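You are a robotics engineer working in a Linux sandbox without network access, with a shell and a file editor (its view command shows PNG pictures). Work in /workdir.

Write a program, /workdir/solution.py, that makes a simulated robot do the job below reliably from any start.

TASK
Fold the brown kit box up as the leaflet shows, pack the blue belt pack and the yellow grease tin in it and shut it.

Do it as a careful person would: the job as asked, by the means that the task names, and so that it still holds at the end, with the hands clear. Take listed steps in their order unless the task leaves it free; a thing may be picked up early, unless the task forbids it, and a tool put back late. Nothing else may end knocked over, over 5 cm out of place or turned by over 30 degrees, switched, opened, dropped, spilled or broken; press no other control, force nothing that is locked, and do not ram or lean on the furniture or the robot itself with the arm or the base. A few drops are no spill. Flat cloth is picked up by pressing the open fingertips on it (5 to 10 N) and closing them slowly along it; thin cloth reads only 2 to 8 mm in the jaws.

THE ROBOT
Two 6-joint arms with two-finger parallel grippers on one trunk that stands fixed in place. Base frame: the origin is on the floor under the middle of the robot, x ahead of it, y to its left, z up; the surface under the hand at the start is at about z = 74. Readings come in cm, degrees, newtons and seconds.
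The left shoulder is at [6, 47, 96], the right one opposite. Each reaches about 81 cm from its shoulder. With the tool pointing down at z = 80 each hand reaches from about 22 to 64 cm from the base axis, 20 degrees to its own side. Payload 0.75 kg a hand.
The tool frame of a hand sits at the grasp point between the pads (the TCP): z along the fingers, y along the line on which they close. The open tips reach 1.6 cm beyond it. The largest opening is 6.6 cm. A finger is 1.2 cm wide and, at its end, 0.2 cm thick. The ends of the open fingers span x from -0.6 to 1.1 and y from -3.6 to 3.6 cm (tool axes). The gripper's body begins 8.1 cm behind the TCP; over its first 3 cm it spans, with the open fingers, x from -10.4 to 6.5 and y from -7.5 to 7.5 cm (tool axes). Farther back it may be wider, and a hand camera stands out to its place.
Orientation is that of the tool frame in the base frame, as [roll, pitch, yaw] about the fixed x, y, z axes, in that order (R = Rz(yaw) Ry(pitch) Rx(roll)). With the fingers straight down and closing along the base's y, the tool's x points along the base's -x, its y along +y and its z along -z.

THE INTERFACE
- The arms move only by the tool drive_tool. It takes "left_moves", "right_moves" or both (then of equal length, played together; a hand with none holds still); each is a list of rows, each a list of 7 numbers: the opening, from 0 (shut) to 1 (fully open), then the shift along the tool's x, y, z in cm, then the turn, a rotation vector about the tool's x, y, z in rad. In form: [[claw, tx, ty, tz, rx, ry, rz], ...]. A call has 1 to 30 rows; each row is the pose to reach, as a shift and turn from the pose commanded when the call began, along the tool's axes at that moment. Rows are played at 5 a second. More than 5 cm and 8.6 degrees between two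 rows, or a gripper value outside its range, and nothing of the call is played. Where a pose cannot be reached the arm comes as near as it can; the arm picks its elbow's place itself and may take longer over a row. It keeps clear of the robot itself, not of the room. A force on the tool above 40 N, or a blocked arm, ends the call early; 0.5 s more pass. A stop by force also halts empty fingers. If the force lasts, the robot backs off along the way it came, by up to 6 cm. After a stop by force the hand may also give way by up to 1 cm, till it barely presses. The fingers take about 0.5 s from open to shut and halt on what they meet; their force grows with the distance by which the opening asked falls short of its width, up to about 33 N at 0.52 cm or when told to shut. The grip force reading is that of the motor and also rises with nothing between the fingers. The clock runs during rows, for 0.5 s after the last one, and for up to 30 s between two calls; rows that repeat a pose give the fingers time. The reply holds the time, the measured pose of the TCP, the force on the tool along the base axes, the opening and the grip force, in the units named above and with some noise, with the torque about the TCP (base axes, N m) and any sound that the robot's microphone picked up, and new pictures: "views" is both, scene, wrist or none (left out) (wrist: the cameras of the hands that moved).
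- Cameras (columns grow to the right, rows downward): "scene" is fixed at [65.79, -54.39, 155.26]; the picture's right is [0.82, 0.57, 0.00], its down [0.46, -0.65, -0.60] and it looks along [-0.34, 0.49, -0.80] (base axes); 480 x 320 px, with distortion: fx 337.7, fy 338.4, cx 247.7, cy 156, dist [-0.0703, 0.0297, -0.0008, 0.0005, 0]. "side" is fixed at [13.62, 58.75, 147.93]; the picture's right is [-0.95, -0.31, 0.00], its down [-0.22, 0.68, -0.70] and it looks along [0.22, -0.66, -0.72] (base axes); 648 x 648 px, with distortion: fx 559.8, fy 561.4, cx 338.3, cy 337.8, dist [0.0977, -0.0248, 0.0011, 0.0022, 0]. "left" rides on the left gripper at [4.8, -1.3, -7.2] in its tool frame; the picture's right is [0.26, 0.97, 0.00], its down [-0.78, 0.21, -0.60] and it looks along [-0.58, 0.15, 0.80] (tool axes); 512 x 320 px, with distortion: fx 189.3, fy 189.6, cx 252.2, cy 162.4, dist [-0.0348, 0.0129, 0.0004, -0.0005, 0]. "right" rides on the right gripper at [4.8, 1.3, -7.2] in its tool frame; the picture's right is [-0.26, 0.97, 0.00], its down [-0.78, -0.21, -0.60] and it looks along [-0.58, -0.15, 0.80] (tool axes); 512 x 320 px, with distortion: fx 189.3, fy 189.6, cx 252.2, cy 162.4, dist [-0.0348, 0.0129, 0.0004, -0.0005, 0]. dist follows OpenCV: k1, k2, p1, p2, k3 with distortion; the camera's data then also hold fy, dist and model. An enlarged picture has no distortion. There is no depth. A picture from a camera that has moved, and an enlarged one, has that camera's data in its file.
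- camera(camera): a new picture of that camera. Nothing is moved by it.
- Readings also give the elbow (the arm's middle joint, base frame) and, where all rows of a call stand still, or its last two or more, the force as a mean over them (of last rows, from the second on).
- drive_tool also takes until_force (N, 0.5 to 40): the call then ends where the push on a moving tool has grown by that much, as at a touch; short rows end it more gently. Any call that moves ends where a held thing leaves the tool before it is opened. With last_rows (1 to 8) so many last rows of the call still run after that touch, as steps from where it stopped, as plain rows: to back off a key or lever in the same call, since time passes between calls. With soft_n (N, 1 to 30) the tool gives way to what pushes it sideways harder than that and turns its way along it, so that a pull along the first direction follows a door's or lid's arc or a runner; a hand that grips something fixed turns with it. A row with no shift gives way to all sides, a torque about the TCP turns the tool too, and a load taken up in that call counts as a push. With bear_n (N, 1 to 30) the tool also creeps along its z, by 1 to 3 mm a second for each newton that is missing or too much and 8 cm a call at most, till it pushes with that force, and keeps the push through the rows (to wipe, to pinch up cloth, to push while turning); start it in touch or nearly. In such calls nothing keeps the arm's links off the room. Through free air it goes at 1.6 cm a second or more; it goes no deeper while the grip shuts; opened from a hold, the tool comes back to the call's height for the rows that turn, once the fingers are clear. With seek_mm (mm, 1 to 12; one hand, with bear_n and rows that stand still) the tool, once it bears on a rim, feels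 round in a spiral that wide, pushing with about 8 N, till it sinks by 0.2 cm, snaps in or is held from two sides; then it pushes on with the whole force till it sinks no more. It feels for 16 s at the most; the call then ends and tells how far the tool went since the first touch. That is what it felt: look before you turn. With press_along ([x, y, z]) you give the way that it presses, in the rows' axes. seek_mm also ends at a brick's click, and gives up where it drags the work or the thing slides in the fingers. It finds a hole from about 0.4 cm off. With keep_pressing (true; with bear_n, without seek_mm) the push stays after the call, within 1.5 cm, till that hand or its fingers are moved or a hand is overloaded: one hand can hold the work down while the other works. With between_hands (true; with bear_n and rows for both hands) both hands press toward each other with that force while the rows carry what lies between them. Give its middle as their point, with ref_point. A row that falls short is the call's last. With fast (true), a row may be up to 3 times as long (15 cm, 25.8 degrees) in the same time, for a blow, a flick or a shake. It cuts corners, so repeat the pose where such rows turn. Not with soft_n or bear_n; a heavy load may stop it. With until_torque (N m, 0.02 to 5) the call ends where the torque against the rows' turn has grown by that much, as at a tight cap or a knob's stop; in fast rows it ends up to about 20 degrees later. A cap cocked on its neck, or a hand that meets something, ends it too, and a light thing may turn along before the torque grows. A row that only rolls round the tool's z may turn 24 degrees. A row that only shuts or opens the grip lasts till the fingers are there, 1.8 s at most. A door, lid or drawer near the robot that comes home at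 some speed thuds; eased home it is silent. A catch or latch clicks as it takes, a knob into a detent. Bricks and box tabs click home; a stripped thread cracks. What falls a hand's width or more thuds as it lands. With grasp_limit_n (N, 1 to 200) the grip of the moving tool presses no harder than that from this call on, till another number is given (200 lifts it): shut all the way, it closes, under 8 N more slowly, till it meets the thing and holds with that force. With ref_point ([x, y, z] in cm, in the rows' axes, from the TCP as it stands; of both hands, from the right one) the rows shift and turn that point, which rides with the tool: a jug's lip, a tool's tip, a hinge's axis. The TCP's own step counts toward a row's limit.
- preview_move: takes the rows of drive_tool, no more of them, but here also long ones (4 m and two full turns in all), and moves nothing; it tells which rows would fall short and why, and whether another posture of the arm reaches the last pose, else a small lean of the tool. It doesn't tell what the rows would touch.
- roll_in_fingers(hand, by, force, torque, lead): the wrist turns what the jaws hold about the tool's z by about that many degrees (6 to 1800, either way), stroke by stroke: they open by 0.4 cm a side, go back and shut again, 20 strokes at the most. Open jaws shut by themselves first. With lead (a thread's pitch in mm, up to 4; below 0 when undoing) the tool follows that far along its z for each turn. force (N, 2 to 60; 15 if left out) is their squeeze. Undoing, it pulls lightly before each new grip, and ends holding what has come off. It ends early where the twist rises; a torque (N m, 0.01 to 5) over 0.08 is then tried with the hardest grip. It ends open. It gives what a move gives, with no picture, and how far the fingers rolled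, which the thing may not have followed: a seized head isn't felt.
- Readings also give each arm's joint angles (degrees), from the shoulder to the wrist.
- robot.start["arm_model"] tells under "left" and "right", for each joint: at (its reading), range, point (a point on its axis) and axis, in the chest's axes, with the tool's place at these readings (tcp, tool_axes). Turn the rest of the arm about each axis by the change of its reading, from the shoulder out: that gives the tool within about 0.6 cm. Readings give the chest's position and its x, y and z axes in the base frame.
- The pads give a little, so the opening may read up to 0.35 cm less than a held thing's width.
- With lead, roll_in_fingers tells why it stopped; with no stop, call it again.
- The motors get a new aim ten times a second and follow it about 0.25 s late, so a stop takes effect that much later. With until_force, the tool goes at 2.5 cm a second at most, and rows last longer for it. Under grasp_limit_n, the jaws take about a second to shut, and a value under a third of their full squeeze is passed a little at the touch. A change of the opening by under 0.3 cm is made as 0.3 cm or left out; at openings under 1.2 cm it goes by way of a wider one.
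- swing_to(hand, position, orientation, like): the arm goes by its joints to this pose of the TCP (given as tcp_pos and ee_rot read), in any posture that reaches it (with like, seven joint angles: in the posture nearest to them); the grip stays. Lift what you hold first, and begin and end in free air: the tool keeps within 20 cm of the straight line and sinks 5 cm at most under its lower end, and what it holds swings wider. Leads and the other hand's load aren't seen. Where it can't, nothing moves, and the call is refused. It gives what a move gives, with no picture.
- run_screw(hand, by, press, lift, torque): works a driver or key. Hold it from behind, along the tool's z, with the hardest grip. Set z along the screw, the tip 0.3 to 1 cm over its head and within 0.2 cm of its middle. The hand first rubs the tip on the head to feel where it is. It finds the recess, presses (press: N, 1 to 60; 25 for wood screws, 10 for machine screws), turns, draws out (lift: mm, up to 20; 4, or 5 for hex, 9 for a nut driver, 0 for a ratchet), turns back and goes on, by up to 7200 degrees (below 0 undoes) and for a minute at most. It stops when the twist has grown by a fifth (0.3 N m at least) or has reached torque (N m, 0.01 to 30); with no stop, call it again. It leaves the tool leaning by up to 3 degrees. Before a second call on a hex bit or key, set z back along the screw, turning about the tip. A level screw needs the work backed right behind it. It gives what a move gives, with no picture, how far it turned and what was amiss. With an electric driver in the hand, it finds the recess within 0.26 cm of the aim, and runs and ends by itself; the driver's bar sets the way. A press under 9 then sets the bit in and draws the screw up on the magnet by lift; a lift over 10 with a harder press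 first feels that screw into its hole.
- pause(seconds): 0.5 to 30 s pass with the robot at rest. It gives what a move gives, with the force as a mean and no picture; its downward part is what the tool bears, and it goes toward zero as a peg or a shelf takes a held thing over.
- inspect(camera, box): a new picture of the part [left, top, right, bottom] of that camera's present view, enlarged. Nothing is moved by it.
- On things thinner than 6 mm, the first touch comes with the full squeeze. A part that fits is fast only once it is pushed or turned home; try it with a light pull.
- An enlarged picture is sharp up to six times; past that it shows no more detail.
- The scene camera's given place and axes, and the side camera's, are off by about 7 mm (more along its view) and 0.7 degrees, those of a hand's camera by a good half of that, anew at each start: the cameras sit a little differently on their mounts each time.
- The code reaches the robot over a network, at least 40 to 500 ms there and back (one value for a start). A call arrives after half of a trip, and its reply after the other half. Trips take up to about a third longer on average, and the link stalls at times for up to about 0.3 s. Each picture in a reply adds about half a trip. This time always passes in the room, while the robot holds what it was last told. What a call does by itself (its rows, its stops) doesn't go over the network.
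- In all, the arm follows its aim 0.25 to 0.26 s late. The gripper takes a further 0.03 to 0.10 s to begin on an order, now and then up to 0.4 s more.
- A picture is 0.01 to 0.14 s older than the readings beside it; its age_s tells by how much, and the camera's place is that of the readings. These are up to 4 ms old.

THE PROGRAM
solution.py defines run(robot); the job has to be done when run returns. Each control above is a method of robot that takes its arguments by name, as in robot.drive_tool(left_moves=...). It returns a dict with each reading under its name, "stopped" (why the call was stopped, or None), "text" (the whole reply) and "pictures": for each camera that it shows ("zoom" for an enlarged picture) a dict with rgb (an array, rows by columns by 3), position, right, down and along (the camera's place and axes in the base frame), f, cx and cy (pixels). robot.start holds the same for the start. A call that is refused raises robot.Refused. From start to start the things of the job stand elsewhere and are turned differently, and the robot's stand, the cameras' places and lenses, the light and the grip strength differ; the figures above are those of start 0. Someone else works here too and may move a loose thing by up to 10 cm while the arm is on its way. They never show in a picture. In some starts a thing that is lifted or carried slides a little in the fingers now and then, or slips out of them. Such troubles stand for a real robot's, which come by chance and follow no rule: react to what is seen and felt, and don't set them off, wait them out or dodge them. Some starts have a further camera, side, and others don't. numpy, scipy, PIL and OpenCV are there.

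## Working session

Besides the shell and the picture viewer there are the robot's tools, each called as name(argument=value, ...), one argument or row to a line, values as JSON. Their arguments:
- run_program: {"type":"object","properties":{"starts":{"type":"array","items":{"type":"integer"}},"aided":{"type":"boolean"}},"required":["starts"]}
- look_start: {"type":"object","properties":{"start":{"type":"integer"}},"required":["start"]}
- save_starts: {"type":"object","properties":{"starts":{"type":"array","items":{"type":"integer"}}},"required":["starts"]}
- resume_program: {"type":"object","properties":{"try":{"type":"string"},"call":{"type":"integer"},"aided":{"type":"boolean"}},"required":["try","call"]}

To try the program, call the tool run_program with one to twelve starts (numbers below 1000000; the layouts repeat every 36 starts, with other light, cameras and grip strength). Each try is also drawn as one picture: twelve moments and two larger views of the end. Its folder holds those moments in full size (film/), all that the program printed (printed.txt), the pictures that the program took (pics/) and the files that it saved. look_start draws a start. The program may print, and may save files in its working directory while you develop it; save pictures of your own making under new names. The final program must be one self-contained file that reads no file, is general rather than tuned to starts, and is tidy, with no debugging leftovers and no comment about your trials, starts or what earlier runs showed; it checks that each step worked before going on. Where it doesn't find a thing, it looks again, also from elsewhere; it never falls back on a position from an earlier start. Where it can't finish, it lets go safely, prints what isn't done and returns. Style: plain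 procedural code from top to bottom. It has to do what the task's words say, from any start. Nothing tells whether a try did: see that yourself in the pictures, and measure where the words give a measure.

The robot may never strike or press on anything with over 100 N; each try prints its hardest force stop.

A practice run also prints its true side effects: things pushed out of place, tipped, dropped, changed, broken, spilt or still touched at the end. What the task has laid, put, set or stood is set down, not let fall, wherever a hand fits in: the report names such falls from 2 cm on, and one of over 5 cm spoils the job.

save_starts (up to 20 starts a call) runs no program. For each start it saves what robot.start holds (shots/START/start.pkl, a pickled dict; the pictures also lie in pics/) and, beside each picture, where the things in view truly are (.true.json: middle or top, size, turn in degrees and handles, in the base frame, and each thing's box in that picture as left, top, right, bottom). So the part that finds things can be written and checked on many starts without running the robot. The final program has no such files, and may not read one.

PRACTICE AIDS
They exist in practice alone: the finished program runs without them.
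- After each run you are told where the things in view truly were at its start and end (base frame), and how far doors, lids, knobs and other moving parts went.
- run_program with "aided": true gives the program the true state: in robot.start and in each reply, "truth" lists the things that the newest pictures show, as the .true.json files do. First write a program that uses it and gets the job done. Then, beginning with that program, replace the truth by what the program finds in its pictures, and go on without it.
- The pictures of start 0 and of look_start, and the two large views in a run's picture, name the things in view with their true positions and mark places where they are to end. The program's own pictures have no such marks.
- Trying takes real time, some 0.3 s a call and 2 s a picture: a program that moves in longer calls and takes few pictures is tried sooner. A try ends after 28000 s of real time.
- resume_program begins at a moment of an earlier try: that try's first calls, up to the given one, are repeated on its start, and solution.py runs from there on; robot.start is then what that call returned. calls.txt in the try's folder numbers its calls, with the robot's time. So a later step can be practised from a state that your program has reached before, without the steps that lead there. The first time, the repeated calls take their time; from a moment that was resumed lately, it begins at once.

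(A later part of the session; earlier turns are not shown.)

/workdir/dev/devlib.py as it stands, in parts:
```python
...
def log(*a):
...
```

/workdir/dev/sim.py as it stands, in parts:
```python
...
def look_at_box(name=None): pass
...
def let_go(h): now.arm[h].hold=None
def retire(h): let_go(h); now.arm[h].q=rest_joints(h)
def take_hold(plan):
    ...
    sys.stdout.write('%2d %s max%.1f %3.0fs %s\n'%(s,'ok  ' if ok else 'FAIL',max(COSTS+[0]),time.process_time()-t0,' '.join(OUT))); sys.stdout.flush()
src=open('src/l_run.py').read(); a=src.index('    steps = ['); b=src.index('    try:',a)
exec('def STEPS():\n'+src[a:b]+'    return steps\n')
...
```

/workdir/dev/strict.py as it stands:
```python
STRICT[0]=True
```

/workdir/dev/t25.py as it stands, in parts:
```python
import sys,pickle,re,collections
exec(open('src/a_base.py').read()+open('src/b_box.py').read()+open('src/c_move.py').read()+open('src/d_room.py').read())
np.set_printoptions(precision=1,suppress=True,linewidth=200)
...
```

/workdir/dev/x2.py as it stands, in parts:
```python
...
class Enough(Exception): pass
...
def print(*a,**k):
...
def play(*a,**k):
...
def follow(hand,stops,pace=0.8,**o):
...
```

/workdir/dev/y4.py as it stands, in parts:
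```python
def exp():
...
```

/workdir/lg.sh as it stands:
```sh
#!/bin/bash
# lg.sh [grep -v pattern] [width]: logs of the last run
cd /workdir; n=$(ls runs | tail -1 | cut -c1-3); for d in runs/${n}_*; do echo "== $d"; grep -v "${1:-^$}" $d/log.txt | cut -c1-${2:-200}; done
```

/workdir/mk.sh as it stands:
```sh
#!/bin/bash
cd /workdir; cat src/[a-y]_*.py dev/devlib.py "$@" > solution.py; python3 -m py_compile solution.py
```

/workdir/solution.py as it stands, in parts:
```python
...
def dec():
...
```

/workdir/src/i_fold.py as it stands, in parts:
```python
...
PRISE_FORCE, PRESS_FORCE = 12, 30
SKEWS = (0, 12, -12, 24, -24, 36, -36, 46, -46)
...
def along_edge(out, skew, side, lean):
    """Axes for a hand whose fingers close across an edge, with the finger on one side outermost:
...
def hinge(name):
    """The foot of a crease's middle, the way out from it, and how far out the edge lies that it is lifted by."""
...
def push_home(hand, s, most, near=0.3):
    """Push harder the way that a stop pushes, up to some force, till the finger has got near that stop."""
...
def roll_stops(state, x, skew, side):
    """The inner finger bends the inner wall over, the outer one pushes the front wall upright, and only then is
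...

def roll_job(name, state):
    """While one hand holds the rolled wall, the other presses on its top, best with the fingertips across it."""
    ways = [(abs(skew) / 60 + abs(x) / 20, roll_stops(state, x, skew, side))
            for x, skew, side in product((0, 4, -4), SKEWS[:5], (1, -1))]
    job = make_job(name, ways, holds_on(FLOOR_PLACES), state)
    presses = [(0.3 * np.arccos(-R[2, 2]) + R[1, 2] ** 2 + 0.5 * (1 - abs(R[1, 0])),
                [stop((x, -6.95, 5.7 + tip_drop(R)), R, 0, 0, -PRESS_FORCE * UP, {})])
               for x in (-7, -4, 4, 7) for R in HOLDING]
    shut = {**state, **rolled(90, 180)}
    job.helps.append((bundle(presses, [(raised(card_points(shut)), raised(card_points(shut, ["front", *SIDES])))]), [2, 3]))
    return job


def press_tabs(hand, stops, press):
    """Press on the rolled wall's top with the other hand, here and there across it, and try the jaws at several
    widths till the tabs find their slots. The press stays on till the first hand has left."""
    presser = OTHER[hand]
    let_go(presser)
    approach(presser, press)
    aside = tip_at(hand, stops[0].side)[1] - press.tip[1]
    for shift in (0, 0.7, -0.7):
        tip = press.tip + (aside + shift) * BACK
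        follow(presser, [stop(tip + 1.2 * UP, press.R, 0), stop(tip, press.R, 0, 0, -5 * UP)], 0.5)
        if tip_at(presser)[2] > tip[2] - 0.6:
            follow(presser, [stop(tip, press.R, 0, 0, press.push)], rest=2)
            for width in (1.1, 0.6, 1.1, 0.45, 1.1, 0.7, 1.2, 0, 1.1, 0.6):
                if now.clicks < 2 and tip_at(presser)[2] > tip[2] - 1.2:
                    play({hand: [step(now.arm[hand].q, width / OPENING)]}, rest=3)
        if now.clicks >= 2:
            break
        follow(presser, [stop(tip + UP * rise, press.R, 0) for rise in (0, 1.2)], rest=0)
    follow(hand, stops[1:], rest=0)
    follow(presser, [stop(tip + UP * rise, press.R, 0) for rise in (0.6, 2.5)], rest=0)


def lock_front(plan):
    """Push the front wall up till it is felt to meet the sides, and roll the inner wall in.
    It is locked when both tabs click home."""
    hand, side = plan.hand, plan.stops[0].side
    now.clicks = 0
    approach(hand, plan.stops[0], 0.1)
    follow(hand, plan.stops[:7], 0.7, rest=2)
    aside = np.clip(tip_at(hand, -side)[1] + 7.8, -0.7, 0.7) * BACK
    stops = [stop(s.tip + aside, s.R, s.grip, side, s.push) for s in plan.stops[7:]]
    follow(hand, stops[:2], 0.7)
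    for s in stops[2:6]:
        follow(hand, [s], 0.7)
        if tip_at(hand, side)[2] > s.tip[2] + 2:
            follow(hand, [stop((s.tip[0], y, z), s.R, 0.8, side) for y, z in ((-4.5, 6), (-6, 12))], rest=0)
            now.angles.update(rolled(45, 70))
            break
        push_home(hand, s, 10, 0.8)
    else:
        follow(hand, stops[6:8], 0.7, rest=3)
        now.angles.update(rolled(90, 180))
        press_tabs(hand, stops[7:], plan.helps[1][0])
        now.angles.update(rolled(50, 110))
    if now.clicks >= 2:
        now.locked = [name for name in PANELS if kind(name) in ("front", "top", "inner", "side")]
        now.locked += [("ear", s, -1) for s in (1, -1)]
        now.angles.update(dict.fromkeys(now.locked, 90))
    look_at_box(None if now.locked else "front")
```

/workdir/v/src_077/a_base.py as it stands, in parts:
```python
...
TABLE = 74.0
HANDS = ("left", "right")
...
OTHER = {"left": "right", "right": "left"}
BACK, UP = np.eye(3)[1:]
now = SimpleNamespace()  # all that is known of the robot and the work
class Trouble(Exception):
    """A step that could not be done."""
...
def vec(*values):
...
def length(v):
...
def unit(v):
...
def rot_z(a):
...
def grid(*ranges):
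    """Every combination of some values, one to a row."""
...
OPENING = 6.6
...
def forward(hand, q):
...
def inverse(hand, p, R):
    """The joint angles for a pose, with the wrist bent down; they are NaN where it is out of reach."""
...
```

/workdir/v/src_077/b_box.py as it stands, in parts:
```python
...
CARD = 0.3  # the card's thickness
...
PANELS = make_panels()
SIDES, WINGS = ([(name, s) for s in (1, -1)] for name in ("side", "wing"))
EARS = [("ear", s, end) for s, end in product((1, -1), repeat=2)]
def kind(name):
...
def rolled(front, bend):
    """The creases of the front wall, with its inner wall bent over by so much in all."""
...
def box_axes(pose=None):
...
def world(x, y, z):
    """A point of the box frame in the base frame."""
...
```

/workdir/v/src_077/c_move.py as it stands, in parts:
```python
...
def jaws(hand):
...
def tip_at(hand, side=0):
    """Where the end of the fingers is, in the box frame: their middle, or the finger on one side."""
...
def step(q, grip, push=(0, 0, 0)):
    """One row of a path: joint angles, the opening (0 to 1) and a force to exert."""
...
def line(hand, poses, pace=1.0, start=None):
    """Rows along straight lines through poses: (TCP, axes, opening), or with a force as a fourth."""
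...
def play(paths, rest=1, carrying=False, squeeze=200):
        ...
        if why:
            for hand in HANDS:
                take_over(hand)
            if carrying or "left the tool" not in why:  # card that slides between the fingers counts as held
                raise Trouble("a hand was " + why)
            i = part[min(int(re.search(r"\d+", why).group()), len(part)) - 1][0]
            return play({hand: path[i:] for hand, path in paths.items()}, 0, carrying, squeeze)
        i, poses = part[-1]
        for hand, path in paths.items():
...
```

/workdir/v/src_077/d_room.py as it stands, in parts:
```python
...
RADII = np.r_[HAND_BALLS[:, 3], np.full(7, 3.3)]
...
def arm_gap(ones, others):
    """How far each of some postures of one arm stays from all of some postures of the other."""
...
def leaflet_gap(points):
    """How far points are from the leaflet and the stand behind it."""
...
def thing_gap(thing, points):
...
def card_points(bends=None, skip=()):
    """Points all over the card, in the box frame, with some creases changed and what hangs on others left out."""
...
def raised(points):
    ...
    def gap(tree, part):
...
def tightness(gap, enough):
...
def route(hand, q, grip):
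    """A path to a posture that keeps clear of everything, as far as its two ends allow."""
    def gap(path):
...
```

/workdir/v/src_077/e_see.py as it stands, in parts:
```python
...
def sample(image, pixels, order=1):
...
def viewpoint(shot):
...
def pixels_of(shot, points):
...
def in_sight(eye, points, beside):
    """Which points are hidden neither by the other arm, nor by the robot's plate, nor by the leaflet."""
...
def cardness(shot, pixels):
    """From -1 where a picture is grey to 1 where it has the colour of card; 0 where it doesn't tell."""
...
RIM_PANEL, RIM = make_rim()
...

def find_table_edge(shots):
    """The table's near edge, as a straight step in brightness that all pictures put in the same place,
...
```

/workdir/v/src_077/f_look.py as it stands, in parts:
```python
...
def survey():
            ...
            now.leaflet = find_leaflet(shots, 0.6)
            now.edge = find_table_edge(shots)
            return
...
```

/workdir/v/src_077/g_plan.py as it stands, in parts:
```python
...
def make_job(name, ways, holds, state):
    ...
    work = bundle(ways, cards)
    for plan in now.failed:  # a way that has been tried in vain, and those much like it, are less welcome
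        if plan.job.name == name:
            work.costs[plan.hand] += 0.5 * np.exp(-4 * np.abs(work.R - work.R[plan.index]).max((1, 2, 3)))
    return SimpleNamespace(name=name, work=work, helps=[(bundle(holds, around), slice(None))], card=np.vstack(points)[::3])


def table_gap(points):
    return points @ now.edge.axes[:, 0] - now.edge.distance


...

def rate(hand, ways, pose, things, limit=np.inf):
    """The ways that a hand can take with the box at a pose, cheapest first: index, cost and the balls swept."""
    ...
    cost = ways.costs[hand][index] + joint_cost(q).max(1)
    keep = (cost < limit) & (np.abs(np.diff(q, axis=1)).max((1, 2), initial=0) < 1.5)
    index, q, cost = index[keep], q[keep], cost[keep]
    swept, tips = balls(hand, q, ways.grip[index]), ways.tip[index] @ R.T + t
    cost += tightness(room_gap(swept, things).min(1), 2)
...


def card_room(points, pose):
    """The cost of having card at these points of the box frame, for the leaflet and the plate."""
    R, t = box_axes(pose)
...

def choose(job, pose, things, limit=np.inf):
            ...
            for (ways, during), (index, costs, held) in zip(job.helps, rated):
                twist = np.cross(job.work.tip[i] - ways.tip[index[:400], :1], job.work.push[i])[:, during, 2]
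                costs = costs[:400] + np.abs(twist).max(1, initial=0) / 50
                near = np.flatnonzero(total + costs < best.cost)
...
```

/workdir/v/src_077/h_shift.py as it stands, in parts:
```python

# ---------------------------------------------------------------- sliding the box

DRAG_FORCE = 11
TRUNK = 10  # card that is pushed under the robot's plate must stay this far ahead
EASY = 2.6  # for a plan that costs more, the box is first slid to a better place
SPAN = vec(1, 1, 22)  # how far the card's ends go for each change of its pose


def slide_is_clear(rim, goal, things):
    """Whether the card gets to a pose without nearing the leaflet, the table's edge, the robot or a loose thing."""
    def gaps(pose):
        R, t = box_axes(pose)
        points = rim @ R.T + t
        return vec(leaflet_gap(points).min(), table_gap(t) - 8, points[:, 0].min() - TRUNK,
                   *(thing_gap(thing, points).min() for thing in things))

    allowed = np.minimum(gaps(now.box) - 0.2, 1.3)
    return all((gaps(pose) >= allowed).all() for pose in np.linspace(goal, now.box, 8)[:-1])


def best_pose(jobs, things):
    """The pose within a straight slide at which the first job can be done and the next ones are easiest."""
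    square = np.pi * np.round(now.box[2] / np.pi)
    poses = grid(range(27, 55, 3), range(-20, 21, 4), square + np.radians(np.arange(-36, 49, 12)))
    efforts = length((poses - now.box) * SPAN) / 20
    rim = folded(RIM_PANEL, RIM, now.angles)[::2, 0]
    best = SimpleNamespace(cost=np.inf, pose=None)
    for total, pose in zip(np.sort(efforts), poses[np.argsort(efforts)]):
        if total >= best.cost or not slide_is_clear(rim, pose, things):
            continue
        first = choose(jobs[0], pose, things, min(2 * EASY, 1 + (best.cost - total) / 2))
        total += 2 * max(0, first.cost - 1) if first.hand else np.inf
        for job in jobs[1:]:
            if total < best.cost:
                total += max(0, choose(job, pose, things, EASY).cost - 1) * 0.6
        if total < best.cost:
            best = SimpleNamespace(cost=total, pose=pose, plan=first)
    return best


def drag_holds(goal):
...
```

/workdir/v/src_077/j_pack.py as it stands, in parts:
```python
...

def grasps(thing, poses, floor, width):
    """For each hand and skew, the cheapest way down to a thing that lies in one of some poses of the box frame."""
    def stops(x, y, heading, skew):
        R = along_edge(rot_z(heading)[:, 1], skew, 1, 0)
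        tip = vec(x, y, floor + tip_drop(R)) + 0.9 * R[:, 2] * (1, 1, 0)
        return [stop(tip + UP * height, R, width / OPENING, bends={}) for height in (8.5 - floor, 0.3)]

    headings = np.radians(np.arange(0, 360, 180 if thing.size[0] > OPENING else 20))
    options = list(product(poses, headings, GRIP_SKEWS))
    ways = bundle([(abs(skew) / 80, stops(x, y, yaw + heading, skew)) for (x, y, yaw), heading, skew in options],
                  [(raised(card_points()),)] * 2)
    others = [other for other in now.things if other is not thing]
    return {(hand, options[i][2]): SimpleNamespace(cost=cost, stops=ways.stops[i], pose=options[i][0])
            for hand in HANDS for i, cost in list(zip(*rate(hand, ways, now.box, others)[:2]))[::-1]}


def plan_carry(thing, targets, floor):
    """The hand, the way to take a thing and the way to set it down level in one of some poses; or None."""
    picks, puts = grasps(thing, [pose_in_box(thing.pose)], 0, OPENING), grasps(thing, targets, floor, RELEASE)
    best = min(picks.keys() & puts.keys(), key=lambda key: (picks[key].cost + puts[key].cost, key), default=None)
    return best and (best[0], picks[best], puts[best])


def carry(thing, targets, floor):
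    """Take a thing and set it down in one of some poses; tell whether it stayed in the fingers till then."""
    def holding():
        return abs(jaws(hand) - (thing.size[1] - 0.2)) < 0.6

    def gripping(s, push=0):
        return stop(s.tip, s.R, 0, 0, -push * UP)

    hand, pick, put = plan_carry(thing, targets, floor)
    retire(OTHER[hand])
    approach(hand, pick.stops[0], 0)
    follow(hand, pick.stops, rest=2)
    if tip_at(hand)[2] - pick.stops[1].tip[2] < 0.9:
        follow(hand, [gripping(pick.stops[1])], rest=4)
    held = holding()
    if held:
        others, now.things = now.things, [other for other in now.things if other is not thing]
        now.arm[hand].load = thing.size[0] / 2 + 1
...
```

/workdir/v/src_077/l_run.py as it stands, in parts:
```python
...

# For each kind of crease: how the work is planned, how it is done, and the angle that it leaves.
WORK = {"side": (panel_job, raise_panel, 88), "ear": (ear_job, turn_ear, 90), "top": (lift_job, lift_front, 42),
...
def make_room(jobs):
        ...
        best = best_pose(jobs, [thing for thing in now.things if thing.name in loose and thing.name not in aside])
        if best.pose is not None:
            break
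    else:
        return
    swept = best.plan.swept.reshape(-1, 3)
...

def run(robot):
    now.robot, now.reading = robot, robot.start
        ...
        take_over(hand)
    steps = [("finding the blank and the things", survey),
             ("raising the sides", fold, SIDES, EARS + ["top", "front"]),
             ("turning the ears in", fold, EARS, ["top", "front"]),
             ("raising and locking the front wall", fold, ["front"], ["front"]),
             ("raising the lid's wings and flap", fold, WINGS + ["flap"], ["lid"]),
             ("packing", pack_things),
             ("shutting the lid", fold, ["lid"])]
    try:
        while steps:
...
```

```bash
cd /workdir; python3 - <<'E'
s=open('dev/y9.py').read()
a=s.index("    for shift in"); b=s.index("def exp")
s=s[:a]+'''    for shift in (0.35, 0.7):
        tip = press.tip + (aside + shift) * BACK
        play({hand: [step(now.arm[hand].q, 0.8 / OPENING)]}, rest=3)
        play({hand: [step(now.arm[hand].q, 0.95 / OPENING)]}, rest=3)
        follow(presser, [stop(tip + 1.2 * UP, press.R, 0), stop(tip, press.R, 0, 0, -5 * UP)], 0.5)
        log('shift',shift,tip_at(presser)-tip,dec(),jaws(hand))
        for force in (9,13,17,21,25,29,32,34,36,38):
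            follow(presser, [stop(tip, press.R, 0, 0, -force*UP)], rest=2)
            log('  F',force,now.reading[presser+'_force'],dec(),tip_at(presser)-tip,now.clicks)
            if now.clicks: raise Enough()
        follow(presser, [stop(tip + UP * rise, press.R, 0) for rise in (0, 1.2)], rest=0)
    raise Enough()
'''+s[b:]
open('dev/y9.py','w').write(s)
E
./rs.py 078_start39 802 dev/y9.py dev/strict.py
```

```text
call 306 [['306', '802.4', 's', 'camera']] runs/078_start39/ck_306_802.pkl
```

resume_program(
  try="078_start39",
  call=306,
  aided=true,
)

```text
start 39: the program ran to its end; ended at 858 s after 39 calls; force stops 0; side effects: kit box front is still touched; kit box roll is still touched; kit box inner is still touched; picture: runs/082_start39/film.png
truly, at the start (base frame, cm): brown kit box middle [39.1, 1.7, 74.1], turned 22.0 degrees; blue belt pack middle [39.9, -28.1, 75.0], turned -62.0 degrees; brown kit box inside top [39.0, 1.9, 74.3], turned 22.0 degrees; yellow grease tin middle [59.2, -22.9, 75.0], turned 170.0 degrees; brown kit box inner wall middle [45.2, -13.3, 74.1], turned to -0.0 degrees (shut 90.0, open 0.0); brown kit box left front ear middle [32.0, -12.2, 74.1], turned to -0.0 degrees (shut 90.0, open 0.0); brown kit box wall top middle [44.1, -10.6, 74.1], turned to -0.0 degrees (shut 90.0, open 0.0); brown kit box front wall middle [43.0, -7.8, 74.1], turned to -0.0 degrees (shut 90.0, open 0.0); brown kit box left back ear middle [24.3, 6.8, 74.1], turned to 0.0 degrees (shut 90.0, open 0.0); brown kit box back wall middle [35.2, 11.3, 74.1], turned to -0.0 degrees (shut 90.0, open 0.0); brown kit box left side middle [28.1, -2.7, 74.1], turned to 0.0 degrees (shut 90.0, open 0.0); brown kit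 box left lid wing middle [21.4, 16.6, 74.1], turned to 0.0 degrees (shut 90.0, open 0.0); brown kit box lid middle [31.5, 20.4, 74.1], turned to -0.0 degrees (shut 90.0, open 0.0); brown kit box right front ear middle [53.9, -3.3, 74.1], turned to -0.0 degrees (shut 90.0, open 0.0); brown kit box right back ear middle [46.1, 15.7, 74.1], turned to 0.0 degrees (shut 90.0, open 0.0); brown kit box right side middle [50.0, 6.2, 74.1], turned to -0.0 degrees (shut 90.0, open 0.0)
truly, at the end (base frame, cm): brown kit box middle [38.2, -2.7, 74.2], turned -20.0 degrees; blue belt pack middle [39.9, -28.1, 75.0], turned -62.0 degrees; brown kit box inside top [38.2, -2.6, 74.3], turned -20.0 degrees; yellow grease tin middle [59.2, -22.9, 75.0], turned 170.0 degrees; brown kit box front wall middle [35.5, -9.9, 76.8], turned to 90.5 degrees (shut 90.0, open 0.0); brown kit box inner wall middle [35.7, -9.3, 77.0], turned to 100.8 degrees (shut 90.0, open 0.0); brown kit box wall top middle [35.6, -9.5, 79.5], turned to 79.5 degrees (shut 90.0, open 0.0); brown kit box left front ear middle [29.8, -7.5, 76.7], turned to 90.0 degrees (shut 90.0, open 0.0); brown kit box right front ear middle [41.4, -11.8, 76.8], turned to 90.0 degrees (shut 90.0, open 0.0); brown kit box left side middle [29.6, 0.4, 76.8], turned to 91.4 degrees (shut 90.0, open 0.0); brown kit box right side middle [46.7, -5.9, 76.8], turned to 90.9 degrees (shut 90.0, open 0.0); brown kit box left back ear middle [34.9, 6.2, 76.7], turned to 90.8 degrees (shut 90.0, open 0.0); brown kit box right back ear middle [46.5, 2.0, 76.8], turned to 89.6 degrees (shut 90.0, open 0.0); brown kit box back wall middle [41.8, 6.9, 74.2], turned to -0.0 degrees (shut 90.0, open 0.0); brown kit box lid middle [45.2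, 16.1, 74.2], turned to -0.0 degrees (shut 90.0, open 0.0); brown kit box left lid wing middle [35.2, 20.2, 74.2], turned to 1.1 degrees (shut 90.0, open 0.0)
truly, parts that move: brown kit box inner wall turns from 90 (shut) to 0 (open) degrees: -0 at the start, -0 to 134 on the way, 100.8 at the end; brown kit box left front ear turns from 90 (shut) to 0 (open) degrees: -0 at the start, -0 to 93.2 on the way, 90 at the end; brown kit box wall top turns from 90 (shut) to 0 (open) degrees: -0 at the start, -0 to 79.5 on the way, 79.5 at the end; brown kit box front wall turns from 90 (shut) to 0 (open) degrees: -0 at the start, -0 to 90.5 on the way, 90.5 at the end; brown kit box left back ear turns from 90 (shut) to 0 (open) degrees: 0 at the start, 0 to 91.1 on the way, 90.8 at the end; brown kit box back wall turns from 90 (shut) to 0 (open) degrees: -0 at the start, -0.2 to 0.4 on the way, -0 at the end; brown kit box left side turns from 90 (shut) to 0 (open) degrees: 0 at the start, 0 to 91.4 on the way, 91.4 at the end; brown kit box left lid wing turns from 90 (shut) to 0 (open) degrees: 0 at the start, 0 to 1.2 on the way, 1.1 at the end
```

```bash
cd /workdir; ./lg.sh
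```

```text
== runs/082_start39
  802 PLAN front r 1.1 (0,-10.4) (-0.2,0.5) 1 hold (0,5.5) (0.1,-0.7)
  835 press [-7.   -6.95  5.97] [[-0.63 -0.72 -0.3 ]
 [-0.6   0.69 -0.4 ]
 [ 0.49 -0.07 -0.87]] roller [ 0.   -7.14  0.87] [-0.21  0.   -0.98] FW 90.5 WT 56.8 IW 121.8 yb 0.70
  841 aside -0.09542622489484032
  846 shift 0.35 [-0.05 -0.17  0.18] FW 90.5 WT 57.2 IW 120.7 yb 0.76 0.99
  847   F 9 [-1.8, 1.3, 13.0] FW 90.5 WT 58.7 IW 119.9 yb 0.71 [-0.02 -0.18  0.14] 0
  852   F 13 [-1.8, 1.8, 14.3] FW 90.5 WT 60.6 IW 118.8 yb 0.65 [ 0.01 -0.17  0.12] 0
  853   F 17 [0.5, -4.1, 19.1] FW 90.3 WT 63.1 IW 116.6 yb 0.63 [ 0.03 -0.18  0.09] 0
  854   F 21 [1.4, -4.0, 19.9] FW 90.5 WT 67.1 IW 112.8 yb 0.64 [ 0.04 -0.14  0.02] 0
  856   F 25 [0.9, -1.9, 23.3] FW 90.5 WT 73.9 IW 106.3 yb 0.64 [ 0.02 -0.11 -0.04] 0
  857   F 29 [0.6, -5.7, 25.9] FW 90.5 WT 79.5 IW 100.8 yb 0.64 [ 0.01 -0.07 -0.1 ] 2
  857 END LS=91 RS=91 LF=90 RF=90 LB=91 RB=90 FW=90 WT=80 IW=101 LW=1 RW=1 [([39.9, -28.1, 75.0], -62.0, 0), ([59.2, -22.9, 75.0], 170.0, 0)]
```

```bash
cd /workdir; rm -rf v/src_082; cp -r src v/src_082; python3 - <<'E'
import re
def sub(f,a,b,n=1):
    s=open(f).read(); assert s.count(a)>=1,(f,a); open(f,'w').write(s.replace(a,b))
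def between(f,a,b,new):
    s=open(f).read(); i=s.index(a); j=s.index(b,i) if b else len(s); open(f,'w').write(s[:i]+new+s[j:])

# play: restore the other hand after a stop
sub('src/c_move.py','''        if why:
            for hand in HANDS:
''','''        if why:
            remaining = {hand: [step(arm.q, arm.grip, arm.push)] for hand, arm in now.arm.items()}
            for hand in HANDS:
''')
sub('src/c_move.py','''            return play({hand: path[i:] for hand, path in paths.items()}, 0, carrying, squeeze)
''','''            remaining.update({hand: path[i:i + 1] * 3 + path[i:] for hand, path in paths.items()})
            return play(remaining, 0, carrying, squeeze)
''')

# pressing the tabs
between('src/i_fold.py','def roll_job','def lock_front','''def roll_job(name, state):
    """While one hand holds the rolled wall, the other presses on its top. Its fingertips lie across the wall,
    level or lower inside, so that they bear on the inner wall."""
    ways = [(abs(skew) / 60 + abs(x) / 20, roll_stops(state, x, skew, side))
            for x, skew, side in product((0, 4, -4), SKEWS[:5], (1, -1))]
    job = make_job(name, ways, holds_on(FLOOR_PLACES), state)
    presses = [(abs(skew) / 150 + (lean / 60) ** 2, [stop((x, -6.95, 5.7 + tip_drop(R)), R, 0, 0, -PRESS_FORCE * UP, {})])
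               for x, skew, side, lean in product((-7, -4, 0, 4, 7), SKEWS, (1, -1), (-4, -14, -26, -38))
               for R in [along_edge(-BACK, skew, side, lean) @ rot_z(np.pi / 2)]]
    shut = {**state, **rolled(90, 180)}
    job.helps.append((bundle(presses, [(raised(card_points(shut)), raised(card_points(shut, ["front", *SIDES])))]), [2, 3]))
    return job


def press_tabs(hand, stops, press):
    """Press on the rolled wall's top with the other hand, here and there across it and ever harder, while the jaws
    hold it loosely, till the tabs click home. The press stays on till the first hand has left."""
    def bear(force, rest):
        follow(presser, [stop(tip, press.R, 0, 0, -force * UP)], 0.5, rest=rest)

    presser = OTHER[hand]
    let_go(presser)
    approach(presser, press)
    aside = tip_at(hand, stops[0].side)[1] - press.tip[1]
    for shift in (0.2, 0.55, -0.15, 0.9, -0.5):
        tip = press.tip + (aside + shift) * BACK
        follow(presser, [stop(tip + 1.2 * UP, press.R, 0)], 0.5, rest=0)
        bear(6, 1)
        for force, width in ((20, 1.0), (27, 1.0), (31, 0.6), (31, 1.05), (35, 0.6), (35, 1.05)):
            if now.clicks < 2 and tip_at(presser)[2] > tip[2] - 0.7:
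                play({hand: [step(now.arm[hand].q, width / OPENING)]}, rest=2)
                bear(min(force, length(now.arm[presser].push) + 35 - length(now.reading[presser + "_force"])), 2)
        if now.clicks >= 2:
            follow(hand, stops[1:], rest=0)
        follow(presser, [stop(tip + UP * rise, press.R, 0) for rise in (0.3, 2)], rest=0)
        if now.clicks >= 2:
            return


''')
between('src/i_fold.py','def lock_front',None,'''def lock_front(plan):
    """Push the front wall up till it is felt to meet the sides, and roll the inner wall in.
    It is locked when both tabs click home."""
    hand, side = plan.hand, plan.stops[0].side
    now.clicks = 0
    approach(hand, plan.stops[0], 0.1)
    follow(hand, plan.stops[:7], 0.7, rest=2)
    aside = np.clip(tip_at(hand, -side)[1] + 7.8, -0.7, 0.7) * BACK
    stops = [stop(s.tip + aside, s.R, s.grip, side, s.push) for s in plan.stops[7:]]
    follow(hand, stops[:2], 0.7)
    for s in stops[2:6]:
        follow(hand, [s], 0.7)
        if tip_at(hand, side)[2] > s.tip[2] + 2:
            break
        push_home(hand, s, 10, 0.8)
    else:
        follow(hand, stops[6:8], 0.7, rest=3)
        now.angles.update(rolled(90, 180))
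        press_tabs(hand, stops[7:], plan.helps[1][0])
    if now.clicks >= 2:
        now.locked = [name for name in PANELS if kind(name) in ("front", "top", "inner", "side")]
        now.locked += [("ear", s, -1) for s in (1, -1)]
        now.angles.update(dict.fromkeys(now.locked, 90))
    else:  # the inner wall springs back, and would hook a finger that went straight up
        x, _, z = tip_at(hand, side)
        way_out = ((-4.5, z), (-2.5, max(z, 2)), (-2, 6), (-4, 12))
        follow(hand, [stop((x, y, z), stops[5].R, 1 if y > -4.2 else 0.6, side) for y, z in way_out], rest=0)
        now.angles.update(rolled(50, 90))
    look_at_box(None if now.locked else "front")
''')

# planner
sub('src/g_plan.py','''    for plan in now.failed:  # a way that has been tried in vain, and those much like it, are less welcome
        if plan.job.name == name:
            work.costs[plan.hand] += 0.5 * np.exp(-4 * np.abs(work.R - work.R[plan.index]).max((1, 2, 3)))
    return SimpleNamespace(name=name, work=work, helps=[(bundle(holds, around), slice(None))], card=np.vstack(points)[::3])
''','''    holds = bundle(holds, around)
    for plan in now.failed:  # a way that has been tried in vain, and those much like it, are less welcome
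        if plan.job.name == name:
            work.costs[plan.hand] += 0.5 * np.exp(-4 * np.abs(work.R - work.R[plan.index]).max((1, 2, 3)))
            holds.costs[OTHER[plan.hand]] += 0.4 * (length(holds.tip[:, 0] - plan.helps[0][0].tip) < 1)
    return SimpleNamespace(name=name, work=work, helps=[(holds, slice(None))], card=np.vstack(points)[::3])
''')
sub('src/g_plan.py','''    keep = (cost < limit) & (np.abs(np.diff(q, axis=1)).max((1, 2), initial=0) < 1.5)
    index, q, cost = index[keep], q[keep], cost[keep]
''','''    cost[np.abs(np.diff(q, axis=1)).max((1, 2), initial=0) > 1.5] = np.inf
    keep = np.argsort(cost)[:min(500, np.sum(cost < limit))]
    index, q, cost = index[keep], q[keep], cost[keep]
''')
sub('src/g_plan.py','''ways.tip[index[:400], :1]''','''ways.tip[index, :1]''')
sub('src/g_plan.py','''costs = costs[:400] + np.abs''','''costs = costs + np.abs''')
sub('src/g_plan.py','''def table_gap(points):
    return points @ now.edge.axes[:, 0] - now.edge.distance
''','''def table_gap(points):
    return (points @ now.table.inward - now.table.corner).min(-1)
''')
sub('src/g_plan.py','''def card_room(points, pose):
    """The cost of having card at these points of the box frame, for the leaflet and the plate."""''','''def card_room(points, pose):
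    """The cost of having card at these points of the box frame, for the leaflet and the robot's plate."""''')

open('src/h_shift.py','w').write('''
# ---------------------------------------------------------------- sliding the box

DRAG_FORCE = 11
TRUNK = 10  # card that is pushed under the robot's plate must stay this far ahead
EASY = 2.3  # for a plan that costs more, a better place is sought for the box
SPAN = vec(1, 1, 22)  # how far the card's ends go for each change of its pose
DRAG_PLACES = {"floor": FLOOR_PLACES, "back": LID_PLACES, "front": grid((-6, 0, 6), (-10.3, -16.3))}
CHANCE = np.random.default_rng(0)


def along_slide(points, goal, count=8):
    """Where points of the box frame are at some moments of a straight slide to a pose."""
    return np.array([points @ R.T + t for R, t in map(box_axes, np.linspace(now.box, goal, count))])


def slide_is_clear(rim, goal, things):
    """Whether the card gets to a pose without nearing the leaflet, the robot, the table's edge or a loose thing."""
    points = along_slide(rim, goal)
    gaps = [leaflet_gap(points), points[..., 0] - TRUNK, table_gap(along_slide(np.zeros((1, 3)), goal)) - 8]
    gaps = np.array([gap.min(1) for gap in gaps + [thing_gap(thing, points) for thing in things]])
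    return (gaps >= np.minimum(gaps[:, :1] - 0.2, 1.3)).all()


def best_pose(jobs, later, things, bound):
    """Search by chance, far and wide and then round the best find, for a pose within a straight slide at which
    one of some jobs is easy, and as many of the others and the later ones as can be."""
    def consider(pose, total):
        if total >= best.cost or not slide_is_clear(rim, pose, [thing for thing in things if not thing.packed]):
            return False
        limit = min(3 * EASY, 1 + (best.cost - total) / 2)
        plans = sorted((choose(job, pose, things, max(limit, EASY)) for job in jobs), key=lambda plan: plan.cost)
        total += 2 * max(0, plans[0].cost - 1) if plans[0].hand else np.inf
        total += sum(0.6 * np.clip(plan.cost - 1, 0, EASY - 1) for plan in plans[1:])
        for job in later:
            if total < best.cost:
                total += 0.4 * max(0, choose(job, pose, things, EASY).cost - 1)
        if total < best.cost:
            best.cost, best.pose, best.plan = total, pose, plans[0]
        return True

    def consider_move(pose):
        return consider(pose, 0.5 + length((pose - now.box) * SPAN) / 30)

    rim = folded(RIM_PANEL, RIM, now.angles)[::2, 0]
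    best = SimpleNamespace(cost=bound, pose=None)
    consider(now.box, 0)
    tried = 0
    for _ in range(2500):
        anywhere = vec(39, 0, now.box[2]) + CHANCE.uniform(-1, 1, 3) * (14, 24, 1.3)
        tried += consider_move(now.box + (anywhere - now.box) * CHANCE.choice((0.3, 1, 1)))
        if tried > (80 if best.pose is not None else 400):
            break
    for spread in np.geomspace(5, 0.7, 60) if best.pose is not None else ():
        consider_move(best.pose + CHANCE.normal(0, spread, 3) / SPAN)
    return best


def rate_slide(hand, ways, goal):
    """The ways that a hand can keep to while the box slides to a pose, cheapest first, as rate gives them."""
    costs = np.full((3, len(ways.stops)), np.inf)
    swept = np.zeros((len(ways.stops), 3, len(RADII), 3))
    poses = np.linspace(now.box, goal, 3)
    for k, pose in enumerate(poses):
        index, costs_there, swept_there = rate(hand, ways, pose, now.things, 3, len(ways.stops))
        costs[k, index], swept[index, k] = costs_there, swept_there[:, 0]
    costs[:, np.ptp([postures(hand, ways, pose)[:, 0, 5] for pose in poses], axis=0) > 2] = np.inf
    index = np.argsort(costs.max(0))[:400]
    return index, costs.max(0)[index], swept[index]


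def tow(goal):
    """Pinch a raised side wall and slide the box to a pose by it; tell whether a hand was found that can do so."""
    def pinch(name, shift, R, width, rise=0):
        tip = hinge(name)[0] + (0, shift, 3.2 + rise + tip_drop(R))
        return stop(tip, R, width / OPENING, bends={} if width else None)

    ways = [(abs(skew) / 90 + abs(shift) / 12, [pinch(name, shift, R, *how) for how in ((4, 3.5), (4, 0), (0, 0))])
            for name in SIDES if abs(now.angles[name] - 90) < 15
            for shift, skew, side in product((0, -4, 4), SKEWS, (1, -1))
            for R in [along_edge(PANELS[name].out, skew, side, 0)]]
    if not ways:
        return False
    ways = bundle(ways, [(raised(card_points()),)] * 2)
    cost, hand, i = min((costs[0], hand, index[0]) for hand in HANDS for index, costs, _ in [rate_slide(hand, ways, goal)])
    if np.isinf(cost):
        return False
    stops = ways.stops[i]
    retire(OTHER[hand])
    approach(hand, stops[0], 0.1)
    follow(hand, stops, rest=3)
    if jaws(hand) > 0.08:
        play({hand: line(hand, [in_world(stops[2], pose) for pose in slide_poses(goal)])}, rest=2)
        now.box = goal
    follow(hand, [stops[1]], rest=2)
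    follow(hand, [stops[0]], rest=0)
    return True


def slide_poses(goal):
    return np.linspace(now.box, goal, int(length((goal - now.box) * SPAN) / 0.8) + 2)


def drag_holds(goal):
    """Places far apart at which both hands can press on flat card all the way to a pose, or None."""
    places = [places for name, places in DRAG_PLACES.items() if now.angles[name] < 8]
    ways = bundle(holds_on(np.vstack(places), DRAG_FORCE), [(raised(card_points()),)])
    (lefts, left_costs, left_swept), (rights, right_costs, right_swept) = (rate_slide(hand, ways, goal) for hand in HANDS)
    best = 8, None
    for left, cost, swept in zip(lefts, left_costs, left_swept):
        total = cost + right_costs + 25 / (length(ways.tip[rights, 0] - ways.tip[left, 0]) + 0.1)
        near = np.flatnonzero(total < best[0])
        if len(near):
            gaps = np.min([arm_gap(right_swept[near, k], swept[k]) for k in range(3)], 0)
            total = total[near] + tightness(gaps - 1.5, 3)
            if total.min() < best[0]:
                best = total.min(), {"left": ways.stops[left][0], "right": ways.stops[rights[near[total.argmin()]]][0]}
    return best[1]


def drag(goal):
    """Press on the card with both hands and slide it to a pose; tell whether places were found to do so."""
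    holds = drag_holds(goal)
    if not holds:
        return False
    for hand in HANDS:
        retire(hand)
    if all(touch_down(hand, s) for hand, s in holds.items()):
        paths = {}
        for hand, s in holds.items():
            places = [in_world(s, pose) for pose in slide_poses(goal)]
            ahead = 0.45 * DRAG_FORCE * unit(places[-1][0] - places[0][0] + 1e-6)
            paths[hand] = line(hand, places[:1] + [(p, R, grip, push + ahead) for p, R, grip, push in places])
        play(paths, rest=2)
        now.box = goal
    for hand in HANDS:
        let_go(hand)
    return True


def slide_box(goal):
    """Slide the box to a pose, in as many legs as it takes."""
    for hand in HANDS:
        let_go(hand)
    far = np.inf
    for near in (0.5, 1.5, 1.5, 1.5, 1.5, 1.5):
        before, far = far, length((goal - now.box) * SPAN)
        legs = [now.box + (goal - now.box) * share for share in (1, 0.5, 0.25)]
        short = [now.box + (leg - now.box) * min(1, 18 / (far + 0.1)) for leg in legs]
        if not (near < far < before - 1 and (any(map(tow, legs)) or any(map(drag, short)))):
            return
        look_at_box()
''')
sub('src/g_plan.py','def rate(hand, ways, pose, things, limit=np.inf):','def rate(hand, ways, pose, things, limit=np.inf, most=500):')
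sub('src/g_plan.py','min(500, np.sum','min(most, np.sum')
E
sed -n 289,311p src/e_see.py
```

```text
def spot_thing(shot, name):
    """The pose of the belt pack or the grease tin where a picture shows all of it, else None."""
    red, green, blue = np.moveaxis(shot.rgb, -1, 0)
    tinted = (blue > 1.45 * red) & (blue > 1.2 * green) if name == "belt pack" else (green > 2.2 * blue) & (red > green)
    mask = cv2.morphologyEx((tinted * shot.clear).astype(np.uint8), cv2.MORPH_CLOSE, np.ones((3, 3)))
    (eye, axes), cam, size = viewpoint(shot), shot.cam, SIZES[name]
    lens = vec(cam["f"], 0, cam["cx"], 0, cam["fy"], cam["cy"], 0, 0, 1).reshape(3, 3)
    fingers = 1 - past_fingers(shot.hand, OPENING)
    for contour in sorted(cv2.findContours(mask, cv2.RETR_EXTERNAL, cv2.CHAIN_APPROX_NONE)[0], key=len)[:-6:-1]:
        hull = cv2.convexHull(contour)[:, 0]
        rays = np.c_[cv2.undistortPoints(hull[:, None].astype(float), lens, vec(*cam["dist"]))[:, 0], np.ones(len(hull))]
        rays = rays @ axes.T
        if len(contour) < 30 or rays[:, 2].max() > -0.3 or sample(cv2.dilate(fingers, np.ones((5, 5))), hull, 0).any():
            continue
        points = eye + rays * (TABLE + size[2] / 2 - eye[2]) / rays[:, 2:]
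        centre, sides, angle = cv2.minAreaRect(points[:, :2].astype(np.float32))
        excess = np.sort(sides)[::-1] - size[:2]
        if excess.min() > -0.9 and excess.max() < 2.2 and in_sight(eye, points, shot.beside).all():
            return SimpleNamespace(name=name, size=size, pose=vec(*centre, np.radians(angle + 90 * (sides[0] < sides[1]))),
                                   slant=length(eye[:2] - centre) / (eye[2] - TABLE))
    return None
```

```bash
cd /workdir; cat > dev/ed.py <<'E'
def sub(f,a,b):
    s=open(f).read(); assert s.count(a)>=1,(f,a); open(f,'w').write(s.replace(a,b))
def between(f,a,b,new):
    s=open(f).read(); i=s.index(a); j=s.index(b,i) if b else len(s); open(f,'w').write(s[:i]+new+s[j:])
E
python3 - <<'E'
exec(open('dev/ed.py').read())
sub('src/h_shift.py','[thing for thing in things if not thing.packed]','things')
between('src/j_pack.py','def grasps',None,'''def grasps(thing, poses, floor, width):
    """Ways down to a thing that lies in one of some poses of the box frame, with the pose and the skew of each."""
    def stops(x, y, heading, skew):
        R = along_edge(rot_z(heading)[:, 1], skew, 1, 0)
        tip = vec(x, y, floor + tip_drop(R)) + 0.9 * R[:, 2] * (1, 1, 0)
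        return [stop(tip + UP * height, R, width / OPENING, bends={}) for height in (8.5 - floor, 0.3)]

    headings = np.radians(np.arange(0, 360, 180 if thing.size[0] > OPENING else 20))
    options = list(product(poses, headings, GRIP_SKEWS))
    ways = bundle([(abs(skew) / 80, stops(x, y, yaw + heading, skew)) for (x, y, yaw), heading, skew in options],
                  [(raised(card_points()),)] * 2)
    ways.poses, _, ways.skews = zip(*options)
    return ways


def carry_job(thing, targets, floor):
    """Ways to set a thing down in one of some poses. To stay level it has to be taken with the same skew."""
    picks, puts = grasps(thing, [pose_in_box(thing.pose)], 0, OPENING), grasps(thing, targets, floor, RELEASE)
    job = SimpleNamespace(name=thing.name, thing=thing, work=puts, helps=[], card=card_points()[::3], picks={})
    for hand in HANDS:
        index, costs, _ = rate(hand, picks, now.box, [other for other in now.things if other is not thing])
        cheapest = {picks.skews[i]: (cost, picks.stops[i]) for i, cost in zip(index[::-1], costs[::-1])}
        extra, job.picks[hand] = zip(*(cheapest.get(skew, (np.inf, None)) for skew in puts.skews))
        puts.costs[hand] += 0.5 * vec(*extra)
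    return job


def carry(plan):
    """Take a thing and set it down; tell whether it stayed in the fingers till then."""
    def holding():
        return abs(jaws(hand) - (thing.size[1] - 0.2)) < 0.6

    def gripping(s, push=0):
        return stop(s.tip, s.R, 0, 0, -push * UP)

    hand, thing, put = plan.hand, plan.job.thing, plan.stops
    pick = plan.job.picks[hand][plan.index]
    let_go(hand)
    retire(OTHER[hand])
    approach(hand, pick[0], 0)
    follow(hand, pick, rest=2)
    if tip_at(hand)[2] - pick[1].tip[2] < 0.9:
        follow(hand, [gripping(pick[1])], rest=4)
    held = holding()
    if held:
        things, now.things = now.things, [other for other in now.things if other is not thing]
        now.arm[hand].load = thing.size[0] / 2 + 1
        try:
            follow(hand, [gripping(pick[0])], 1.2, carrying=True)
            play({hand: route(hand, inverse(hand, *in_world(gripping(put[0]))[:2]), 0)}, carrying=True)
            follow(hand, [gripping(put[1], 2)], rest=2, carrying=True)
            held = holding()
        except Trouble:
            held = False
        now.things, now.arm[hand].load = things, 0
    p, R = forward(hand, now.arm[hand].q)
    height = put[0].tip[2] - tip_at(hand)[2]
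    play({hand: line(hand, [(p, R, RELEASE / OPENING)])}, rest=3)
    play({hand: line(hand, [(p + UP * max(height, 0), R, RELEASE / OPENING)])}, rest=0)
    if held:
        x, y, yaw = plan.job.work.poses[plan.index]
        thing.pose = vec(*world(x, y, 0)[:2], yaw + now.box[2])
    return held


def free_places(thing, keep_clear):
    """Poses in the box frame, out of the way, where a thing can lie on the table away from some points."""
    spots = grid(range(24, 58, 2), range(-44, 1, 2), (TABLE,))
    free = cKDTree(keep_clear[:, :2]).query(spots[:, :2])[0] > thing.size[0] / 2 + 3
    free &= (table_gap(spots) > 8) & (leaflet_gap(spots) > 9)
    for other in now.things:
        free &= thing_gap(other, spots) > (9 if other is not thing else 1)
    spots = sorted(spots[free], key=lambda spot: -length(spot[:2] - (32, 0)))
    return [pose_in_box(vec(x, y, yaw)) for x, y, _ in spots[:24:3] for yaw in np.radians((0, 45, 90, 135))]


def set_aside(thing, keep_clear):
    """Put a thing on a free place of the table; tell whether that worked."""
    for _ in range(3):
        look_at_thing(thing)
        places = free_places(thing, keep_clear)
        plan = places and choose(carry_job(thing, places, 0), now.box, now.things)
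        if not (plan and plan.hand):
            return False
        if carry(plan):
            return True
    return False


def free_halves():
    return [s for s in (1, -1) if s not in now.packed]


def pack_job(name, state):
    thing = next(thing for thing in now.things if thing.name == name)
    return carry_job(thing, [vec(3.6 * s, 0.4, np.pi / 2) for s in free_halves()], CARD)


def check_packed(thing):
    """Look at a thing; it is packed if it lies in a free half of the box, clear of where wings and flap go."""
    look_at_thing(thing)
    x, y, yaw = pose_in_box(thing.pose)
    half = np.abs(rot_z(yaw)) @ thing.size / 2 if thing.size[0] > OPENING else thing.size / 2
    if abs(abs(x) - 4.2) + half[0] < 4.4 and abs(y - 0.7) + half[1] < 7 and np.sign(x) in free_halves():
        now.packed.append(np.sign(x))
        now.things = [other for other in now.things if other is not thing]


def pack(plan):
    carry(plan)
    look_at_box()
    check_packed(plan.job.thing)
''')
between('src/l_run.py','# For each kind','def run(robot)','''# For each kind of work: how it is planned, how it is done, and the angle that it leaves.
WORK = {"side": (panel_job, raise_panel, 88), "ear": (ear_job, turn_ear, 90), "top": (lift_job, lift_front, 42),
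        "front": (roll_job, lock_front, 90), "wing": (panel_job, raise_panel, 90),
        "flap": (panel_job, raise_panel, 75), "lid": (lid_job, shut_lid, 90),
        **dict.fromkeys(SIZES, (pack_job, pack, 0))}
LEAST = {"side": 85, "ear": 62, "top": 24, "wing": 84, "flap": 62}  # the least angles at which creases have to rest


def jobs_for(names, later=()):
    """Jobs as the card is now, and later ones as it will be by then."""
    jobs = [WORK[kind(name)][0](name, now.angles) for name in names]
    state = {**now.angles, **{name: WORK[kind(name)][2] for name in names}}
    for name in later:
        jobs.append(WORK[kind(name)][0](name, state))
        state[name] = WORK[kind(name)][2]
    return jobs


def make_room(names, later):
    """Slide the box to where the work is easier, and set loose things aside if that makes it much easier still;
    tell whether there is such a place."""
    jobs = jobs_for(names, later)
    jobs, later = jobs[:len(names)], jobs[len(names):]
    best = best_pose(jobs, later, now.things, np.inf)
    if names[0] not in SIZES and (best.pose is None or best.plan.cost > EASY + 0.5):
        cleared = best_pose(jobs, later, [], best.cost - 2.5)
        if cleared.pose is not None:
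            swept = cleared.plan.swept.reshape(-1, 3)
            needed = np.vstack([*along_slide(card_points(), cleared.pose), swept[swept[:, 2] < TABLE + 6]])
            barring = [thing for thing in now.things if thing_gap(thing, needed).min() < 3]
            if all([set_aside(thing, needed) for thing in barring]):
                best = cleared
            elif best.pose is None or not slide_is_clear(card_points(), best.pose, now.things):
                return True
    if best.pose is not None:
        slide_box(best.pose)
    return best.pose is not None


def next_plan(names, later=()):
    """A plan for the easiest of some jobs; the box is moved first if none of them is easy where it is."""
    for limit in (EASY, 1.7 * EASY, 3 * EASY, np.inf):
        plan = min((choose(job, now.box, now.things, limit) for job in jobs_for(names)), key=lambda plan: plan.cost)
        if plan.hand:
            return plan
        if np.isfinite(limit):
            make_room(names, later)
    raise Trouble("there is no room to work on the %s" % kind(names[0]))


def still_open(names):
    """Which of some jobs still want doing; the front wall has to be lifted before it can be locked."""
    if names == ["front"]:
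        return [] if now.locked else ["top"] if now.angles["front"] < LEAST["top"] else names
    if names == ["lid"]:
        return [] if now.shut else now.angles["back"] < 8 and still_open(WINGS) or names
    if names[0] in SIZES:
        return [thing.name for thing in now.things if thing.name in names]
    return [name for name in names if now.angles[name] < LEAST[kind(name)]]


def work_on(names, later=()):
    """Do some jobs, the easiest first, each till it is seen or felt to be done."""
    name, troubled, now.failed = names[0], False, []
    for _ in range(len(names) + 8):
        try:
            if troubled:
                look_at_box(name if name in PANELS else None)
            if name in SIZES and (troubled or not now.failed):
                for thing in [thing for thing in now.things if thing.name == name]:
                    check_packed(thing)
            troubled, left = False, still_open(names)
            if not left:
                return
            plan = next_plan(left, [crease for crease in later if crease not in left])
            name = plan.job.name
            now.failed.append(plan)
            if not plan.helps or take_hold(plan):
                WORK[kind(name)][1](plan)
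        except Trouble as trouble:
            print("Trying again, since", trouble)
            troubled = True
    if troubled or still_open(names):
        raise Trouble("the work on the %s keeps going wrong" % kind(name))


''')
between('src/l_run.py','''    steps = [''','''    try:
        while''','''    steps = [("finding the blank and the things", survey),
             ("raising the sides", work_on, SIDES, EARS + ["top"]),
             ("turning the ears in", work_on, EARS, ["top", "front"]),
             ("raising and locking the front wall", work_on, ["front"], ["front"]),
             ("raising the lid's wings and flap", work_on, WINGS + ["flap"]),
             *(("packing the " + name, work_on, [name], ["lid"]) for name in SIZES),
             ("shutting the lid", work_on, ["lid"])]
''')
between('src/e_see.py','def find_table_edge',None,'''def find_edge(shots, heading, inward, across):
    """The strongest straight step in brightness that all pictures put in the same place of the table's plane,
    among some distances along a heading: how strong it is, and its distance."""
    points = (grid(inward, across, (TABLE,)) @ rot_z(heading).T).reshape(len(inward), -1, 3)
    total, count = 0, 0
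    for shot in shots:
        pixels = pixels_of(shot, points)
        grey = (cardness(shot, pixels) < -0.5) & in_sight(viewpoint(shot)[0], points, shot.beside)
        light = np.log(sample(shot.rgb[..., 1], pixels) + 1)
        both = grey[:-4] & grey[4:]
        total, count = total + both * np.clip(light[4:] - light[:-4], -0.2, 0.2), count + both
    strength = np.abs(total / (count + 1)).sum(1) / ((count > 0).sum(1) + 8)
    return strength.max(), inward[strength.argmax() + 2]


def find_table(shots):
    """The table's near edge and its right one, which lie beyond all that is on it."""
    def near_edge(heading):
        ahead, aside = (lying @ rot_z(heading))[:, :2].T
        return *find_edge(shots, heading, ahead.min() + np.arange(-24, 2, 0.3), aside.mean() + np.arange(-45, 25, 2)), heading

    R, t = box_axes()
    lying = np.vstack([card_points() @ R.T + t] + [vec(*thing.pose[:2], TABLE) for thing in now.things])
    facing = np.arctan2(*now.leaflet.axes[1::-1, 1])
    _, near, heading = max(map(near_edge, facing + np.radians(np.arange(-18, 19, 1.5))))
    inward = rot_z(heading)[:, :2]
    _, right = find_edge(shots, heading + np.pi / 2, (lying @ inward)[:, 1].min() + np.arange(-32, -2, 0.3),
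                         -near - np.arange(4, 40))
    return SimpleNamespace(inward=inward, corner=vec(near, right))
''')
sub('src/f_look.py','now.edge = find_table_edge(shots)','now.table = find_table(shots)')
sub('src/l_run.py','''    if best.pose is not None:
        slide_box(best.pose)
    return best.pose is not None
''','''    if best.pose is not None:
        slide_box(best.pose)
''')
sub('src/l_run.py','''easier still;
    tell whether there is such a place."""''','''easier still."""''')
sub('src/l_run.py','''            if all([set_aside(thing, needed) for thing in barring]):
                best = cleared
            elif best.pose is None or not slide_is_clear(card_points(), best.pose, now.things):
                return True
    if best.pose is not None:
''','''            if all([set_aside(thing, needed) for thing in barring]):
                best = cleared
    if best.pose is not None and slide_is_clear(folded(RIM_PANEL, RIM, now.angles)[::2, 0], best.pose, now.things):
''')
E
grep -n "def find_edges" src/e_see.py; grep -n "now.edge\|now.packed" src/*.py; ls -d runs/*/data.pkl | tail -30
```

```text
202:def find_edges(shot, pixels, normals, reach):
src/j_pack.py:102:    return [s for s in (1, -1) if s not in now.packed]
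src/j_pack.py:116:        now.packed.append(np.sign(x))
src/l_run.py:90:    now.box, now.leaflet, now.things, now.packed = np.zeros(3), None, [], []
runs/062_start3/data.pkl
runs/063_start3/data.pkl
runs/064_start25/data.pkl
runs/064_start3/data.pkl
runs/064_start32/data.pkl
runs/064_start9/data.pkl
runs/065_start32/data.pkl
runs/066_start32/data.pkl
runs/067_start32/data.pkl
runs/068_start25/data.pkl
runs/068_start3/data.pkl
runs/068_start32/data.pkl
runs/068_start9/data.pkl
runs/069_start32/data.pkl
runs/070_start32/data.pkl
runs/071_start32/data.pkl
runs/072_start32/data.pkl
runs/073_start32/data.pkl
runs/074_start25/data.pkl
runs/075_start25/data.pkl
runs/076_start25/data.pkl
runs/077_start25/data.pkl
runs/078_start36/data.pkl
runs/078_start39/data.pkl
runs/078_start47/data.pkl
runs/078_start58/data.pkl
runs/079_start39/data.pkl
runs/080_start39/data.pkl
runs/081_start39/data.pkl
runs/082_start39/data.pkl
```

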